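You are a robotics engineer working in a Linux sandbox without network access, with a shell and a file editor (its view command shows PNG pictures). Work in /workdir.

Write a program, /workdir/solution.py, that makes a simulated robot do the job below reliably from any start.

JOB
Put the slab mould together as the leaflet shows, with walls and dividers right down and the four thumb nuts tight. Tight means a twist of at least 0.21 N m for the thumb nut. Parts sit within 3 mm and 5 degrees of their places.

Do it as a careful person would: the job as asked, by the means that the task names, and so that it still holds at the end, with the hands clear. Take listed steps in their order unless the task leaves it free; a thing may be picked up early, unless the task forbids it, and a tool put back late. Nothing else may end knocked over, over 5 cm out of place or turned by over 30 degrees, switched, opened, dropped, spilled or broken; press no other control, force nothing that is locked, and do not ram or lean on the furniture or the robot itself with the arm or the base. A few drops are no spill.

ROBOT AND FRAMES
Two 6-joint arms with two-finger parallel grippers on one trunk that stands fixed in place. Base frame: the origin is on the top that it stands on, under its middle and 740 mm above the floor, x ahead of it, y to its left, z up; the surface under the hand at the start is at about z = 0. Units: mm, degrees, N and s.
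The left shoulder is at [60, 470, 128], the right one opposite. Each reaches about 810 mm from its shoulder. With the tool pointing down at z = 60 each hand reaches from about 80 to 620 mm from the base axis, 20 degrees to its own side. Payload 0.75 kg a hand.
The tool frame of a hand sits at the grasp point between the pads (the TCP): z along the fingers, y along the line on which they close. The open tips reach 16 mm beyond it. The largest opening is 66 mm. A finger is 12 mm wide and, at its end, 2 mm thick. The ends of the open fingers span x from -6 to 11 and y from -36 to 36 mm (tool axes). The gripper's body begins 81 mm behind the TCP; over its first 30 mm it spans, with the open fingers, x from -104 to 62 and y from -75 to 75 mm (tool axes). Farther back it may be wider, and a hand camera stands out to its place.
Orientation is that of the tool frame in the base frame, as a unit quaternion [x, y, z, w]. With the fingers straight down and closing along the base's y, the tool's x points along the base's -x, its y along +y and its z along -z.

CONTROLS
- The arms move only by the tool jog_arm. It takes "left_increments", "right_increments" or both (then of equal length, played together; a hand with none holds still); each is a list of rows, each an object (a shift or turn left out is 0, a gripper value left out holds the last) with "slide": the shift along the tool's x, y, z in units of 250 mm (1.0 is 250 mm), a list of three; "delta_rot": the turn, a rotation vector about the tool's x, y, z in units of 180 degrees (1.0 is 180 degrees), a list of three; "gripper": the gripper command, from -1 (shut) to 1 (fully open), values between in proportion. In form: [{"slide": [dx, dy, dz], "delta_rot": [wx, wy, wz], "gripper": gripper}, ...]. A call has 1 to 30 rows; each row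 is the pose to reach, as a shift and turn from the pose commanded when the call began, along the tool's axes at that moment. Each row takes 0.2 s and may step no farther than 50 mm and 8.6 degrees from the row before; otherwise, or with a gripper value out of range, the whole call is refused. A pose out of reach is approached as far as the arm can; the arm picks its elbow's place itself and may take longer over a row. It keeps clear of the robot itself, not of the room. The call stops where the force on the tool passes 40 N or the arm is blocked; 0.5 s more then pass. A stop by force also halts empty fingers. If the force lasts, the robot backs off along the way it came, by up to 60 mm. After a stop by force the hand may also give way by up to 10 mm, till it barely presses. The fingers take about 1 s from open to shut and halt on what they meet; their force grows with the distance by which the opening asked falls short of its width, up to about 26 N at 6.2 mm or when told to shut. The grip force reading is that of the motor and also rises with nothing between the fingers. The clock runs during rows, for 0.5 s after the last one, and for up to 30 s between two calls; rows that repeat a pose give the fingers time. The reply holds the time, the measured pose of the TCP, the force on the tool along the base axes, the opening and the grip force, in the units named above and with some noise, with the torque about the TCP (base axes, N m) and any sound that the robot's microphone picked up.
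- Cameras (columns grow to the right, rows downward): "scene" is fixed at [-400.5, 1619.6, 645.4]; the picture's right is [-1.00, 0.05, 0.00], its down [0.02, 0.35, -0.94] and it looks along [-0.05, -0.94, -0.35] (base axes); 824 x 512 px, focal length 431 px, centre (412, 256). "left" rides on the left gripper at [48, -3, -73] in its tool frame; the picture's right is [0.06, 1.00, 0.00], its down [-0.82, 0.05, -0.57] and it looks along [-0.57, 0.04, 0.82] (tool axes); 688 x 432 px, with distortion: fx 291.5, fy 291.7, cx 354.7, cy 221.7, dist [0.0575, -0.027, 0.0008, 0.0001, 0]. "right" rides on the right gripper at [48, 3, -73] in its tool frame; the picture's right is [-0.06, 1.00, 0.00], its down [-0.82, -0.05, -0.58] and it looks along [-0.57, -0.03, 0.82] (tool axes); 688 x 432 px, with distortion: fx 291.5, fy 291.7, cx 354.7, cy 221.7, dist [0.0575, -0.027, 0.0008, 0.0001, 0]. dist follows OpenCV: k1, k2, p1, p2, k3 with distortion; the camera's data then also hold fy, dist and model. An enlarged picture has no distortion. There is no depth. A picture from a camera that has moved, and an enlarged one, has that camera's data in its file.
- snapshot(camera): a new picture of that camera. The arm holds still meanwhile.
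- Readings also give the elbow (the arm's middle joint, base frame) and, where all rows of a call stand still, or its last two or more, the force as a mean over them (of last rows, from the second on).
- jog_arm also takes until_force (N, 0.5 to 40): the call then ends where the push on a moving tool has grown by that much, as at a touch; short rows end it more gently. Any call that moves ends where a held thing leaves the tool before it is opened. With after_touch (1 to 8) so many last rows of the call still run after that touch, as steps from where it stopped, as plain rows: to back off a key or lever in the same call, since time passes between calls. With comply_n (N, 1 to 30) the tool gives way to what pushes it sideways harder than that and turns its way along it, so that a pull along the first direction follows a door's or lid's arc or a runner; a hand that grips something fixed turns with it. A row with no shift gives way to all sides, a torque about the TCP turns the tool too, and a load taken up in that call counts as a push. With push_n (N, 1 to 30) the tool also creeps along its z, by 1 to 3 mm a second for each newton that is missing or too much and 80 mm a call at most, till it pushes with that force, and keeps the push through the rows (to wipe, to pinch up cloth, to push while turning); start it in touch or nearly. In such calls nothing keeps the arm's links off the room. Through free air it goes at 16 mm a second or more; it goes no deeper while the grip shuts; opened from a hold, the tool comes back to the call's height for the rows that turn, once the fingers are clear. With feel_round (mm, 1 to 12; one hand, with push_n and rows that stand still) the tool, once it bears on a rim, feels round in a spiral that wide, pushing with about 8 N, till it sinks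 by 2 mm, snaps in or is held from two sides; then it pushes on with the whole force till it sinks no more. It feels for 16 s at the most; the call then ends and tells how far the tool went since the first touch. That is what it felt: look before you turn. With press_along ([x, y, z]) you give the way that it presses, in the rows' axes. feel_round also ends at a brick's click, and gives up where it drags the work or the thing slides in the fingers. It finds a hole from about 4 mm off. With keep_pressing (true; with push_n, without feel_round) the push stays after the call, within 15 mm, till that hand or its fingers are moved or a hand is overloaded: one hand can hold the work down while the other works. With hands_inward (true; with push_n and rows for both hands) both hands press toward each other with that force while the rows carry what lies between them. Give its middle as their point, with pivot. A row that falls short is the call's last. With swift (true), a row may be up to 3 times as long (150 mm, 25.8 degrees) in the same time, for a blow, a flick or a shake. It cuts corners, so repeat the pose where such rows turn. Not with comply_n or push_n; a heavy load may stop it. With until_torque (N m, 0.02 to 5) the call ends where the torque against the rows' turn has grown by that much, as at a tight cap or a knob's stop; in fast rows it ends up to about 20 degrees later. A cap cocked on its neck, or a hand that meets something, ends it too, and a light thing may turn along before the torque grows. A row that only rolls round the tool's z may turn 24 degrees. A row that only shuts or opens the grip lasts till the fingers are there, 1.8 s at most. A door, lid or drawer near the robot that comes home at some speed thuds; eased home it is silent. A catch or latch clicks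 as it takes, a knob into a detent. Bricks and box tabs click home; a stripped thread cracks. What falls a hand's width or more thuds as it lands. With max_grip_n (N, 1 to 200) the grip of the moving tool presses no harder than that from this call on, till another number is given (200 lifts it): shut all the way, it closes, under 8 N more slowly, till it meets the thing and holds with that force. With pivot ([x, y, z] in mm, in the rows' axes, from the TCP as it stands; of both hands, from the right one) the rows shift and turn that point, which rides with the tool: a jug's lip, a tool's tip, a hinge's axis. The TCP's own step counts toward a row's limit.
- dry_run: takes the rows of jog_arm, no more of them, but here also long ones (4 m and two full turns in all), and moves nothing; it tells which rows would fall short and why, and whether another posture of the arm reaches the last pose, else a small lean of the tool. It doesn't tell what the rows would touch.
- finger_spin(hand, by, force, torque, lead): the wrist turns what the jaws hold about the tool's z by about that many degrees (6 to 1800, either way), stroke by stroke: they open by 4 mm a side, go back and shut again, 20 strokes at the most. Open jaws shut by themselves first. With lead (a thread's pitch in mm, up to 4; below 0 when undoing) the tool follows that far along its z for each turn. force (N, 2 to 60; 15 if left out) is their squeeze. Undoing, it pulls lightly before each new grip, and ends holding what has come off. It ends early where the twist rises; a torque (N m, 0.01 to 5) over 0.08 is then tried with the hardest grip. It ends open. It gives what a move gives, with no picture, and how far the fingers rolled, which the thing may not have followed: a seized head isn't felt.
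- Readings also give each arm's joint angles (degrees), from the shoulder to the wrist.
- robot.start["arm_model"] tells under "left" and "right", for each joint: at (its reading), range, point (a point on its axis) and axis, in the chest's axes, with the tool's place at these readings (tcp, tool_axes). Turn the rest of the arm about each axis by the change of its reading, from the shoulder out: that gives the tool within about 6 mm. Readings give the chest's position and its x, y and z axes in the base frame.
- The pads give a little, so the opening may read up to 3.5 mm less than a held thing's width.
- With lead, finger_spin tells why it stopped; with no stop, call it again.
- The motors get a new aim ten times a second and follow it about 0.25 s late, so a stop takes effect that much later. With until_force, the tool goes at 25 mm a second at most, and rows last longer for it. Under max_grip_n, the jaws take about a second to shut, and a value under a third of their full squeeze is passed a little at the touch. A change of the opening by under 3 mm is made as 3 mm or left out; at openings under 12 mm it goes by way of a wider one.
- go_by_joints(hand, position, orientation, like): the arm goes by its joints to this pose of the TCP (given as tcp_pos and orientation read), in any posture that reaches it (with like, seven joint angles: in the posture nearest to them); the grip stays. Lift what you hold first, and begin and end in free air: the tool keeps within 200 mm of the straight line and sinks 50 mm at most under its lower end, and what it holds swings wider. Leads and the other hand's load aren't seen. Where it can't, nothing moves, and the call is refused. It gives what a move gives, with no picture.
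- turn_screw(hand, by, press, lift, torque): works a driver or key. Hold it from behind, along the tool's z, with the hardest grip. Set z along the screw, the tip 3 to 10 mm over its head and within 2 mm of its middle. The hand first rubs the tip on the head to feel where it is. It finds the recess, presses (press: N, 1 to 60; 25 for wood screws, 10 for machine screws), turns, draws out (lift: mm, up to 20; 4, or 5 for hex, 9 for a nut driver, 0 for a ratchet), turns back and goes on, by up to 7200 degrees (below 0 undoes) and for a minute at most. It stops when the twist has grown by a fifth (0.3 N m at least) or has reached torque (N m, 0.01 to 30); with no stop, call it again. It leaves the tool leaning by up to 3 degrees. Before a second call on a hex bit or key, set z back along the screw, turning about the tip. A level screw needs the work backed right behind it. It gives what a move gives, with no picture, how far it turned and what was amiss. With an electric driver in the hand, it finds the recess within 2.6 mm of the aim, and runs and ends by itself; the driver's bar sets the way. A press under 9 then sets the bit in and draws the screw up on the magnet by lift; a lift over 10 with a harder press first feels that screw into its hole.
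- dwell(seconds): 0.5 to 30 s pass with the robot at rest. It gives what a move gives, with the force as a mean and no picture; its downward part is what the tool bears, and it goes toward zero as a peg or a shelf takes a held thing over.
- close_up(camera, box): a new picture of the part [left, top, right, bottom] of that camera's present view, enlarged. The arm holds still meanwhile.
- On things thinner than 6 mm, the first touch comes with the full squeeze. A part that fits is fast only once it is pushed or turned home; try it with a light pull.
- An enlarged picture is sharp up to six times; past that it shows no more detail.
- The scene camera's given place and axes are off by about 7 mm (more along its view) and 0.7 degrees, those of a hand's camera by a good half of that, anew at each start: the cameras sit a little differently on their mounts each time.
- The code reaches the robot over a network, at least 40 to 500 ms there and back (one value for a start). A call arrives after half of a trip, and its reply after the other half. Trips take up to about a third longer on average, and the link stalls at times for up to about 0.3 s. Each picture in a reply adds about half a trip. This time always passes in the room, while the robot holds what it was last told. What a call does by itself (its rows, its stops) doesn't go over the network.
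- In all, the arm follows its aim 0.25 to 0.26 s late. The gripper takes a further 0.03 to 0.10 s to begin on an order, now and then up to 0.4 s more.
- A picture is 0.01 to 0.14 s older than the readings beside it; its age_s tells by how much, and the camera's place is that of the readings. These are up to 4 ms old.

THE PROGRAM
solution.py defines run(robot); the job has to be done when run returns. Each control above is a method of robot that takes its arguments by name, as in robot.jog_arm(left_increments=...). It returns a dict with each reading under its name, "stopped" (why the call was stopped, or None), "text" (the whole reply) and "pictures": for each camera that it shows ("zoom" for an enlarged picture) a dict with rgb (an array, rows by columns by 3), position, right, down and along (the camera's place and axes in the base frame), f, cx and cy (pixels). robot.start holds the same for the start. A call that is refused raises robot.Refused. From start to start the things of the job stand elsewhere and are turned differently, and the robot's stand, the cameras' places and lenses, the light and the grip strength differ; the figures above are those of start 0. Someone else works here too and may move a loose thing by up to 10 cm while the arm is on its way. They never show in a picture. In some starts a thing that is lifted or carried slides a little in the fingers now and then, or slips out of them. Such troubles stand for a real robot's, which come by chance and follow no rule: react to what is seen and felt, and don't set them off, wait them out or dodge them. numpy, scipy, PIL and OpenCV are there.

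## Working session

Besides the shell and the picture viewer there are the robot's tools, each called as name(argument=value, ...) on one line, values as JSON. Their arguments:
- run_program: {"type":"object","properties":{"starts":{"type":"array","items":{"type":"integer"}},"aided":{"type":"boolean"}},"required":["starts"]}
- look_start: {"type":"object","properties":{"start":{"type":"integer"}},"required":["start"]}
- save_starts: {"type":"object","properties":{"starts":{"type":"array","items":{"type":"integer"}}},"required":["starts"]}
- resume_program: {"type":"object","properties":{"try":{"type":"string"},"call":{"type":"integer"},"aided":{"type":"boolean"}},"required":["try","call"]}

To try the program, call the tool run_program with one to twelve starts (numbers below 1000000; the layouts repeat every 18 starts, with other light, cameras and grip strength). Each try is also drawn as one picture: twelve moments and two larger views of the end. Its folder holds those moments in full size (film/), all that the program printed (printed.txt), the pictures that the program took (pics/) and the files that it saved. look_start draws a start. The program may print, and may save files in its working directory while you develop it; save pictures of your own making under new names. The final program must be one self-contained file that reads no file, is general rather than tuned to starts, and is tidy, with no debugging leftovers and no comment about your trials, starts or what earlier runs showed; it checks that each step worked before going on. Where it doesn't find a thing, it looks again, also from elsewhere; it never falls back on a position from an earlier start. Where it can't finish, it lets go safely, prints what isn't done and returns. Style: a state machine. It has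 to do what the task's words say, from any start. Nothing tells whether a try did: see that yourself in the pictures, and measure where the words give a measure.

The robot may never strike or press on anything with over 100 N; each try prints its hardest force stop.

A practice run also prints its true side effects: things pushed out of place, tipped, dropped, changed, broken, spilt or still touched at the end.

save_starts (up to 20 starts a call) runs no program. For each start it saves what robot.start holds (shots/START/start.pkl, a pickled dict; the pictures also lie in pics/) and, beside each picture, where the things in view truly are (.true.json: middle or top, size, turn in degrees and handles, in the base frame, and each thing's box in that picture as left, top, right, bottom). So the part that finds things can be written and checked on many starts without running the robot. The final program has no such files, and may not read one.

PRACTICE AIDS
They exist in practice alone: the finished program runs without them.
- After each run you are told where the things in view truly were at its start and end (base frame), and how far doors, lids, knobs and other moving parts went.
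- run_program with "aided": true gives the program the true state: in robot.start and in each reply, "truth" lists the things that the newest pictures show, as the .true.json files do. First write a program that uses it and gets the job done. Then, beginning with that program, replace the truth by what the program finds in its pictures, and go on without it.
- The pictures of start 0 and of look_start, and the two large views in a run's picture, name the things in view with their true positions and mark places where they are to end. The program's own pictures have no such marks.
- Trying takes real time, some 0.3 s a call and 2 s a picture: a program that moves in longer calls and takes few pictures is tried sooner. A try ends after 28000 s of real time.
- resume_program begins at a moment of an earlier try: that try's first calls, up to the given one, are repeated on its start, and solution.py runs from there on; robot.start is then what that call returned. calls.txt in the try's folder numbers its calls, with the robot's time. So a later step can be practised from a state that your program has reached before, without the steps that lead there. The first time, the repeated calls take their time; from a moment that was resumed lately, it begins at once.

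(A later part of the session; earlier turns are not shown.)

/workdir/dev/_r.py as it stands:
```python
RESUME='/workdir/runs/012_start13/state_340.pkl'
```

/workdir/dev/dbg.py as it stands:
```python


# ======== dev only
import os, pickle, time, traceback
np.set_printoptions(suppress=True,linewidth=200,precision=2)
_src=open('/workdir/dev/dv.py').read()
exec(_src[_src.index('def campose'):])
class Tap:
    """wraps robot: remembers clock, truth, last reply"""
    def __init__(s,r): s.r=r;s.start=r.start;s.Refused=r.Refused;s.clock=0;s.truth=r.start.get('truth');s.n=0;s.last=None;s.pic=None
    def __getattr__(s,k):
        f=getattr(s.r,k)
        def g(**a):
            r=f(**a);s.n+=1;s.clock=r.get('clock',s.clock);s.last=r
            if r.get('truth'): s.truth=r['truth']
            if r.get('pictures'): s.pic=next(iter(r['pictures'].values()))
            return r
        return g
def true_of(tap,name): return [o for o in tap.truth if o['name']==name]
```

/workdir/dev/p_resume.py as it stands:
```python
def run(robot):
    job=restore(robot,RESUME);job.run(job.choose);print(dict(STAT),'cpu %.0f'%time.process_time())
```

```bash
cd /workdir && wc -l src/*.py && ls runs | tail -30 && cat build.sh res.sh
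```

```text
    97 src/a_head.py
   150 src/b_shapes.py
   247 src/c_vision.py
   357 src/d_arm.py
   155 src/e_survey.py
    92 src/f_room.py
   117 src/g_cell.py
   213 src/h_mould.py
   133 src/i_place.py
   382 src/j_nuts.py
   214 src/k_job.py
  2157 total
004_start2
004_start5
004_start6
005_start12
005_start16
005_start2
005_start9
006_start0
007_start0
008_start0
009_start0
009_start13
010_start0
010_start13
011_start0
011_start9
012_start0
012_start13
012_start5
013_start0
014_start0
015_start0
016_start0
017_start13
018_start1
018_start10
018_start11
018_start14
018_start17
018_start3
#!/bin/bash
# build.sh [dev tail files...] : concatenates src (+ dev tails) into solution.py
cd /workdir; cat src/*.py "$@" > solution.py; python3 -c "import ast;ast.parse(open('solution.py').read())" && wc -l solution.py
#!/bin/bash
# res.sh try call : dev build that resumes from that try's saved state
cd /workdir; echo "RESUME='/workdir/runs/$1/state_$2.pkl'" > dev/_r.py; ./build.sh dev/dbg.py dev/d_log.py dev/_r.py dev/p_resume.py
```

```bash
cd /workdir && cat src/a_head.py src/b_shapes.py src/c_vision.py
```

```text
"""Puts the slab mould together: side walls, end walls, long dividers, short dividers, nuts.

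Every part is located by fitting its outline to the hand cameras' pictures. While one hand
sets a part in, the other one watches and tells how far the part is from its place.
Lengths are in mm, angles in degrees; a pose is a 4 x 4 matrix.
"""
import itertools
from collections import Counter
from dataclasses import dataclass
from operator import itemgetter

import cv2
import numpy as np

cv2.setNumThreads(1)

# ---------------------------------------------------------------------------- poses

X, Y, Z = np.eye(3)
DEG = np.pi / 180
inv = np.linalg.inv
norm = np.linalg.norm
first = itemgetter(0)


def unit(v):
    v = np.asarray(v, float)
    return v / np.maximum(norm(v, axis=-1, keepdims=True), 1e-12)


def rot(vector):
    """The rotation matrix of a rotation vector."""
    return cv2.Rodrigues(np.asarray(vector, float) * DEG)[0]


def rotvec(matrix):
    """The rotation vector of a rotation matrix or a pose."""
    r = matrix[:3, :3]
    if np.trace(r) > 2.9999:
        return np.array([r[2, 1] - r[1, 2], r[0, 2] - r[2, 0], r[1, 0] - r[0, 1]]) / 2 / DEG
    return cv2.Rodrigues(np.ascontiguousarray(r))[0].ravel() / DEG


def quat_matrix(quaternion):
    x, y, z, w = unit(quaternion)
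    return rot(unit([x, y, z]) * 2 * np.arctan2(norm([x, y, z]), w) / DEG)


def pose(position=(0, 0, 0), rotation=None):
    result = np.eye(4)
    result[:3, 3] = position
    if rotation is not None:
        result[:3, :3] = rotation
    return result


def apply(frame, points):
    return np.asarray(points, float) @ frame[:3, :3].T + frame[:3, 3]


def nudged(frame, step):
    """The pose shifted by step[:3] and turned about its own origin by step[3:] (base axes)."""
    return pose(frame[:3, 3] + step[:3], rot(step[3:]) @ frame[:3, :3])


def difference(frame, origin):
    """The step that nudges origin onto frame."""
    return np.r_[frame[:3, 3] - origin[:3, 3], rotvec(frame[:3, :3] @ origin[:3, :3].T)]


def raised(frame, height):
    return pose(Z * height) @ frame


def at_height(frame, height):
    return raised(frame, height - frame[2, 3])


def heading(vector):
    return np.arctan2(vector[1], vector[0]) / DEG


def wrap(angle, period=360):
    return (angle + period / 2) % period - period / 2


def angle_between(a, b):
    return np.arccos(np.clip(unit(a) @ unit(b), -1, 1)) / DEG


def flat_pose(x, y, z, yaw):
    return pose((x, y, z), rot(Z * yaw))


def hand_axes(yaw, pitch=0.0):
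    """Fingers down and the camera facing along yaw; pitch swings the fingers that way."""
    return rot(Z * yaw) @ rot(-Y * pitch) @ np.diag([-1.0, 1.0, -1.0])


# ---------------------------------------------------------------------------- the parts

class Shape:
    """Points along the edges of a solid, and boxes that tell what the solid hides."""

    def __init__(self, name, size, bevel=0.0, roughness=0.0):
        self.name, self.size, self.bevel, self.roughness = name, np.array(size, float), bevel, roughness
        self.rows = np.zeros((0, 16))
        self.boxes = np.zeros((0, 2, 3))

    def _add(self, points, tangents, faces, widths, radius):
        count = len(points)
        columns = [points, tangents, *faces, widths, [radius], np.arange(count)[:, None] - count // 2]
        rows = np.hstack([np.broadcast_to(c, (count, np.shape(c)[-1])) for c in columns])
        self.rows = np.vstack([self.rows, rows])

    def edge(self, a, b, faces, widths, radius=None):
        """A straight edge between two faces, given by their normals and widths."""
        a, b = np.array(a, float), np.array(b, float)
        half = max(int(norm(b - a) / 2 - 1.2), 0)
        points = (a + b) / 2 + np.arange(-half, half + 1)[:, None] * unit(b - a)
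        if radius is None:
            radius = self.bevel
            points = points - radius * (faces[0] + faces[1]) / (1 + faces[0] @ faces[1])
        self._add(points, unit(b - a), faces, widths, radius)

    def rod(self, x, y, low, high, radius):
        """The two flanks of an upright cylinder."""
        for a, b in ((low, high), (high, low)):
            self.edge((x, y, a), (x, y, b), (0 * Z, 0 * Z), (99, 99), radius)

    def rim(self, centre, radius, face, widths, hole=False):
        """A circular edge of a level face."""
        angles = np.linspace(0, 2 * np.pi, int(2 * np.pi * radius), endpoint=False)
        out = np.c_[np.cos(angles), np.sin(angles), 0 * angles]
        self._add(centre + radius * out, np.cross(Z, out), (face, -out if hole else out), widths, 0)

    def prism(self, outline, axes, low, high):
        """An anticlockwise outline in the first two axes, drawn out along the third."""
        corners = np.array(outline, float) @ np.array(axes[:2])
        along, depth = axes[2], high - low
        sides = np.roll(corners, -1, 0) - corners
        normals, lengths = unit(np.cross(sides, along)), norm(sides, axis=1)
        for i, corner in enumerate(corners):
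            for level, face in ((low, -along), (high, along)):
                start = corner + level * along
                self.edge(start, start + sides[i], (normals[i], face), (depth, abs(normals[i]) @ self.size))
            if np.cross(sides[i - 1], sides[i]) @ along > 0:
                self.edge(corner + low * along, corner + high * along,
                          (normals[i - 1], normals[i]), (lengths[i - 1], lengths[i]))

    def corners(self, margin=0.0):
        return np.array(list(itertools.product((-1, 1), repeat=3))) * (self.size / 2 + margin)

    def box(self, low, high):
        self.boxes = np.vstack([self.boxes, np.sort([low, high], axis=0)[None]])


def notched_plate(name, size, notches, depth, facing, chamfer=0.0):
    """A plate with notches (middle, width) cut into its side that faces along `facing`."""
    shape = Shape(name, size, bevel=0.5)
    axes = (X, facing, np.cross(X, facing))
    a, b, c = (abs(axis) @ shape.size / 2 for axis in axes)
    cuts = [a] + [m + s * w / 2 for m, w in sorted(notches, reverse=True) for s in (1, -1)] + [-a]
    outline = [(-a, chamfer - b), (chamfer - a, -b), (a - chamfer, -b), (a, chamfer - b)]
    for right, left in zip(cuts[::2], cuts[1::2]):
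        outline += [(right, b - depth)] if right < a else []
        outline += [(right, b - chamfer), (right - chamfer, b), (left + chamfer, b), (left, b - chamfer)]
        outline += [(left, b - depth)] if left > -a else []
        shape.box(np.dot((left, -b, -c), axes), np.dot((right, b, c), axes))
    shape.box(np.dot((-a, -b, -c), axes), np.dot((a, b - depth, c), axes))
    shape.prism(list(dict.fromkeys(outline)), axes, -c, c)
    return shape


STAND_TOP, FLOOR, WALL_TOP, STUD_TOP = 12.0, 20.0, 70.0, 82.0
STUDS = [np.array([x, y, STUD_TOP]) for x in (-119.4, 119.4) for y in (-75.7, 75.7)]


def base_shape():
    shape = Shape("base", (280, 190, FLOOR), bevel=1.5)
    shape.prism([(-140, -95), (140, -95), (140, 95), (-140, 95)], (X, Y, Z), 0, FLOOR)
    shape.box((-140, -95, 0), (140, 95, FLOOR))
    for x, y, top in STUDS:
        shape.rod(x, y, FLOOR, top - 2, 3.0)
        shape.rim((x, y, top), 2.0, Z, (4, 2))
        shape.box((x - 2, y - 2, FLOOR), (x + 2, y + 2, top - 1))
    return shape


BASE = base_shape()
SIDE_WALL = notched_plate("side wall", (256.4, 16, 50), [(-103.7, 13.4), (-33, 5.4), (33, 5.4), (103.7, 13.4)], 4, Y)
END_WALL = notched_plate("end wall", (142, 12, 50), [(-23, 5.4), (23, 5.4)], 4, Y)
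LONG_DIVIDER = notched_plate("long divider", (202, 4, 62), [(-33, 5.4), (33, 5.4)], 31.4, Z, chamfer=2)
SHORT_DIVIDER = notched_plate("short divider", (142, 4, 62), [(-23, 5.4), (23, 5.4)], 31.4, -Z, chamfer=2)
for hole_x in (-119.4, 119.4):
    SIDE_WALL.rim((hole_x, 0, 25), 3.7, Z, (5, 50), hole=True)


def nut_shape():
    """A thumb nut, boss down."""
    shape = Shape("thumb nut", (28, 28, 18), roughness=0.3)
    for radius, low, high, widths in ((13.7, -2, 9, (10, 11)), (9.5, -9, -2, (5, 7))):
        shape.rod(0, 0, low - 2, high + 2, radius)
        shape.rim((0, 0, low), radius, -Z, widths)
        for angle in (22.5, 45, 67.5):
            x, y = radius * np.cos(angle * DEG), radius * np.sin(angle * DEG)
            shape.box((-x, -y, low), (x, y, high))
    shape.rim((0, 0, 9), 13.7, Z, (10, 11))
    shape.rim((0, 0, 9), 3.2, Z, (10, 9), hole=True)
    shape.rim((0, 0, -9), 4.3, -Z, (5, 9), hole=True)
    return shape


def tray_shape():
    """A stand without its plates."""
    shape = Shape("stand", (120, 230, STAND_TOP), bevel=0.8)
    blocks = [(side * 48 - 8, a, STAND_TOP, side * 48 + 8, b, 26) for side in (1, -1)
              for a, b in ((-65, -53), (-35, 0), (14, 48), (54, 88), (94, 115))]
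    for x0, y0, z0, x1, y1, z1 in [(-60, -115, 0, 60, 115, STAND_TOP), *blocks]:
        shape.prism([(x0, y0), (x1, y0), (x1, y1), (x0, y1)], (X, Y, Z), z0, z1)
        shape.box((x0, y0, z0), (x1, y1, z1))
    return shape


NUT, TRAY = nut_shape(), tray_shape()
PLATES = (SIDE_WALL, END_WALL, LONG_DIVIDER, SHORT_DIVIDER)


def finger_shape(opening):
    """The outlines of the two fingers as their own camera sees them, in the tool frame."""
    shape = Shape("fingers", (1, 1, 1))
    for side in (1, -1):
        far, tip, near, back, root = ((x, side * (opening / 2 + y), z) for x, y, z in FINGER)
        for a, b in ((far, tip), (tip, near), (back, root)):
            shape.edge(a, b, (0 * Z, 0 * Z), (99, 99), 0)
    return shape


FINGER = ((-21.65, 5.5, -40), (-1.75, -0.07, 15), (8.35, -0.07, 15), (8.35, 1.67, 15), (16.45, 19.1, -25))


class Body:
    """Shapes that move as one: parts holds each shape with its pose in the body's frame."""

    def __init__(self, frame, *shapes):
        self.pose = self.seat = frame
        self.parts = [(shape, np.eye(4)) for shape in shapes]


# ---------------------------------------------------------------------------- pictures

class View:
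    """A picture with its lens and the pose of its camera."""

    def __init__(self, picture, frame):
        self.pose = frame
        self.image = cv2.GaussianBlur(np.asarray(picture["rgb"], np.float32), (0, 0), 0.6)
        self.size = np.array(self.image.shape[1::-1])
        self.focal = np.array([picture["f"], picture.get("fy", picture["f"])], float)
        self.centre = np.array([picture["cx"], picture["cy"]], float) - 0.5
        self.lens = np.array(picture.get("dist", np.zeros(5)), float)
        self.blind = np.zeros(self.image.shape[:2], np.uint8)

    def project(self, points):
        local = (np.atleast_2d(points) - self.pose[:3, 3]) @ self.pose[:3, :3]
        x, y = (local[:, :2] / np.maximum(local[:, 2:], 1.0)).T
        k1, k2, p1, p2, k3 = self.lens
        r2 = np.minimum(x * x + y * y, 2.5)
        gain = 1 + r2 * (k1 + r2 * (k2 + r2 * k3)) + 2 * (p1 * y + p2 * x) * (r2 < 2.5)
        return np.c_[x * gain + p2 * r2, y * gain + p1 * r2] * self.focal + self.centre

    def rays(self, pixels):
        plain = ((np.atleast_2d(pixels) - self.centre) / self.focal)[:, None]
        plain = cv2.undistortPoints(plain, np.eye(3), self.lens)[:, 0]
        return unit(np.c_[plain, np.ones(len(plain))] @ self.pose[:3, :3].T)

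    def on_level(self, pixels, height):
        rays = self.rays(pixels)
        return self.pose[:3, 3] + rays * (height - self.pose[2, 3]) / np.minimum(rays[:, 2:], -1e-3)

    def span(self, point, length):
        """How many pixels a length near a point covers."""
        return length * self.focal[0] / norm(point - self.pose[:3, 3])

    def shows(self, pixels, margin=3):
        inside = np.all((pixels >= margin) & (pixels < self.size - margin), axis=1)
        u, v = np.clip(pixels, 0, self.size - 1).astype(int).T
        return inside & (self.blind[v, u] == 0)

    def colours(self, pixels):
        return cv2.remap(self.image, pixels.astype(np.float32), None, cv2.INTER_LINEAR,
                         borderMode=cv2.BORDER_REPLICATE)


def hidden(points, eye, bodies):
    """Which points have one of the bodies between them and the eye."""
    result = np.zeros(len(points), bool)
    for body in bodies:
        for shape, place in body.parts:
            back = inv(body.pose @ place)
            start = apply(back, points)
            way = apply(back, eye) - start + 1e-9
            inset = 0.15 + 0.45 * shape.bevel
            boxes = shape.boxes + np.array([[inset], [-inset]])
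            enter, leave = 0.0, 1.0
            for k in range(3):
                a, b = ((boxes[:, side, k, None] - start[:, k]) / way[:, k] for side in (0, 1))
                enter, leave = np.maximum(enter, np.minimum(a, b)), np.minimum(leave, np.maximum(a, b))
            result |= (enter < leave).any(axis=0)
    return result


def contour(view, shape, frame, spacing):
    """Points on the edges of a shape that face the camera, with tangents and spread in pixels."""
    rows = shape.rows
    sight = apply(inv(frame), view.pose[:3, 3]) - rows[:, :3]
    distance = norm(sight, axis=1)
    sight /= distance[:, None]
    scale = view.focal[0] / distance
    across = np.sqrt(np.maximum(1 - np.sum(sight * rows[:, 3:6], axis=1) ** 2, 1e-4))
    stride = 2 ** np.round(np.log2(np.maximum(spacing / (scale * across), 1)))
    facing = np.c_[np.sum(sight * rows[:, 6:9], axis=1), np.sum(sight * rows[:, 9:12], axis=1)]
    keep = (rows[:, 15] % stride == 0) & (facing.max(axis=1) >= 0) & (across > 0.2)
    keep &= (facing.min(axis=1) <= 0) | (np.sum(rows[:, 6:9] * rows[:, 9:12], axis=1) < 0.5)
    rows, sight, facing, scale = rows[keep], sight[keep], facing[keep], (scale / across)[keep]
    ridge = unit(rows[:, 6:9] + rows[:, 9:12])
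    out = unit(np.cross(rows[:, 3:6], sight))
    out[np.sum(out * ridge, axis=1) < 0] *= -1
    crease = facing.min(axis=1) > 0
    out[crease] = ridge[crease]
    slimmest = np.where(facing > 0, facing * rows[:, 12:14], 99).min(axis=1) * scale
    spread = 0.5 + np.where(slimmest < 3.5, 0.5 * slimmest, 0) + crease * (0.2 + 0.4 * rows[:, 14] * scale)
    spread += shape.roughness * view.span(frame[:3, 3], 1)
    return apply(frame, rows[:, :3] + out * rows[:, 14:15]), rows[:, 3:6] @ frame[:3, :3].T, spread


class Trace:
    """The visible edges of a body in a view, and the picture's contrast to both sides of them."""

    def __init__(self, view, body, scene, reach, spacing):
        self.view, self.body, self.reach = view, body, reach
        found = [contour(view, shape, body.pose @ place, spacing) for shape, place in body.parts]
        points, tangents, spread = (np.concatenate(column) for column in zip(*found))
        pixels = view.project(points)
        keep = np.flatnonzero(view.shows(pixels))
        keep = keep[~hidden(points[keep], view.pose[:3, 3], scene)]
        self.points, self.pixels, self.spread, self.count = points[keep], pixels[keep], spread[keep], len(keep)
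        if not self.count:
            return
        slopes = np.stack([view.project(self.points + 0.01 * axis) - self.pixels for axis in (X, Y, Z)], 2) * 100
        along = unit(np.einsum("nij,nj->ni", slopes, tangents[keep]))
        self.normals = along[:, ::-1] * (1, -1)
        self.pull = np.einsum("ni,nij->nj", self.normals, slopes)
        line = self.pixels[:, None] + np.arange(-reach - 1, reach + 2)[:, None] * self.normals[:, None]
        strips = [view.colours(line + s * along[:, None]) for s in (-1.5, 0, 1.5)]
        profile = sum(strips) / 3
        across = norm(profile[:, 2:] - profile[:, :-2], axis=2) / 2
        slant = norm(strips[2] - strips[0], axis=2)[:, 1:-1] / 3
        self.contrast = across
        self.strength = np.maximum(across - 1.5 * slant, 0) / np.sqrt(profile[:, 1:-1].mean(axis=2) / 128 + 0.1)

    def jacobian(self, things):
        """How far each point moves across its edge when these bodies or views are nudged."""
        blocks = []
        for thing in things:
            sign = (thing is self.body) - (thing is self.view)
            blocks.append(sign * np.c_[self.pull, np.cross(self.points - thing.pose[:3, 3], self.pull) * DEG])
        return np.hstack(blocks)

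    def peaks(self):
        """Per point and step across the edge: where exactly a contrast peaks, and its worth (0 to 1)."""
        before, here, after = self.contrast[:, :-2], self.contrast[:, 1:-1], self.contrast[:, 2:]
        shift = np.clip((before - after) / np.minimum(2 * (before - 2 * here + after), -1e-6), -0.5, 0.5)
        strength = self.strength[:, 1:-1]
        worth = strength ** 2 / (strength ** 2 + 25) * ((here >= before) & (here > after) & (strength > 2))
        return np.arange(1 - self.reach, self.reach) + shift, worth

    def support(self):
        """The share of the points that have an edge of the picture right beside them."""
        if not self.count:
            return 0.0
        offsets, worth = self.peaks()
        return float(np.mean(((abs(offsets) < 0.6 + self.spread[:, None]) & (worth > 0.25)).any(axis=1)))


def spread_of(frame, shift, turn, about=None, axes=np.eye(3)):
    """Covariance of a pose that may be shifted along, and turned about, these axes by these deviations."""
    lever = np.kron(np.eye(2), axes)
    if about is not None:
        lever[:3, 3:] = np.cross(axes.T, frame[:3, 3] - about).T * DEG
    return lever @ np.diag(np.r_[shift * np.ones(3), turn * np.ones(3)] ** 2 + 1e-6) @ lever.T


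def standing(frame, shift, turn):
    """Covariance of a thing that stands on the table."""
    return spread_of(frame, (shift, shift, 1.0), (0.3, 0.3, turn))


class Fit:
    """Moves the free bodies and views ({thing: covariance}) till the edges match the pictures.

    A thing is expected where it is, unless `expected` names another pose for it.
    """

    def __init__(self, views, bodies, free, blockers=(), expected=None):
        self.views, self.bodies, self.scene = views, bodies, [*bodies, *blockers]
        self.things = list(free)
        self.expected = [(expected or {}).get(thing, thing.pose) for thing in self.things]
        self.prior = np.zeros((6 * len(free), 6 * len(free)))
        for i, covariance in enumerate(free.values()):
            self.prior[6 * i:6 * i + 6, 6 * i:6 * i + 6] = covariance
        self.covariance = self.prior

    def _traces(self, reach, spacing):
        traces = [Trace(view, body, self.scene, reach, spacing) for view in self.views for body in self.bodies
                  if view in self.things or body in self.things]
        return [trace for trace in traces if trace.count]

    def _strayed(self):
        return np.concatenate([difference(t.pose, e) for t, e in zip(self.things, self.expected)])

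    def _nudge(self, step):
        for thing, part in zip(self.things, step.reshape(-1, 6)):
            thing.pose = nudged(thing.pose, part)

    def search(self, reach, count=400):
        """Looks for the best match within reach (pixels) with a swarm of guesses that cools down."""
        reach = int(reach)
        traces = self._traces(reach, 10)
        if not traces:
            return self
        random = np.random.default_rng(reach)
        slopes = np.vstack([trace.jacobian(self.things) for trace in traces])
        worth = np.vstack([trace.peaks()[1] for trace in traces]).astype(np.float32)
        stiffness, strayed = inv(self.prior), self._strayed()
        leverage = np.sum(slopes @ inv(slopes.T @ slopes / 25 + stiffness) * slopes, axis=1) ** 0.5 + 1e-9
        chosen = random.choice(len(slopes), min(len(slopes), 400), replace=False, p=leverage / leverage.sum())
        slopes, worth = slopes[chosen], np.pad(worth[chosen], ((0, 0), (1, 1)))
        steps = np.arange(worth.shape[1])
        first = np.arange(len(slopes)) * len(steps)

        def scatter(pixels):
            shape = np.linalg.cholesky(inv(slopes.T @ slopes / len(slopes) / pixels ** 2 + stiffness))
            return random.normal(size=(count, len(shape))) @ shape.T

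        guesses = scatter(reach / 3)
        guesses[0] = 0
        for blur in np.geomspace(max(reach / 6, 1.5), 1.2, 5):
            table = worth.copy()
            for k in range(1, int(2 * blur) + 1):
                faded = worth * np.float32(np.exp(-0.5 * (k / blur) ** 2))
                np.maximum(table[:, k:], faded[:, :-k], out=table[:, k:])
                np.maximum(table[:, :-k], faded[:, k:], out=table[:, :-k])
            for _ in range(4):
                columns = np.clip(guesses @ slopes.T + reach + 0.5, 0, steps[-1]).astype(int)
                away = guesses + strayed
                score = 80 * table.take(first + columns).mean(axis=1) - 0.5 * np.sum(away @ stiffness * away, axis=1)
                best = guesses[np.argsort(-score)[:count // 10]]
                guesses = np.tile(best, (10, 1)) + scatter(blur / 2) * random.uniform(0.3, 1.3, (count, 1))
                guesses[:len(best)] = best
        self._nudge(best[0])
        return self

    def refine(self, gates=(3.0, 1.5, 1.0)):
        """Least squares on the nearest edges, with a gate (pixels) that narrows."""
        stiffness = inv(self.prior)
        for gate in gates:
            traces = self._traces(int(2 * gate + 3), 6)
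            if not traces:
                break
            slopes = np.vstack([trace.jacobian(self.things) for trace in traces])
            offsets, worth = (np.vstack(column) for column in zip(*[trace.peaks() for trace in traces]))
            contrast = np.vstack([trace.contrast[:, 1:-1] for trace in traces])
            spread = np.concatenate([trace.spread for trace in traces])
            step, strayed, each = np.zeros(len(stiffness)), self._strayed(), np.arange(len(slopes))
            for _ in range(4):
                miss = (offsets - (slopes @ step)[:, None]) / (gate + spread[:, None] - 0.5)
                match = worth * np.exp(-0.5 * miss ** 2)
                pick = (match * np.sqrt(contrast)).argmax(axis=1)
                weighted = slopes.T * (match[each, pick] / (2 * spread) ** 2)
                self.covariance = inv(weighted @ slopes + stiffness)
                step = self.covariance @ (weighted @ offsets[each, pick] - stiffness @ strayed)
            self._nudge(step)
        return self

    def run(self, reach):
        if reach > 16:
            self.search(reach)
        return self.search(min(reach, max(reach / 3, 12))).refine()

    def support(self, *bodies, least=15):
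        """The share of the bodies' visible edges that the pictures confirm."""
        traces = [Trace(view, body, self.scene, 4, 6) for view in self.views for body in bodies]
        return sum(t.support() * t.count for t in traces) / max(sum(t.count for t in traces), least)
```

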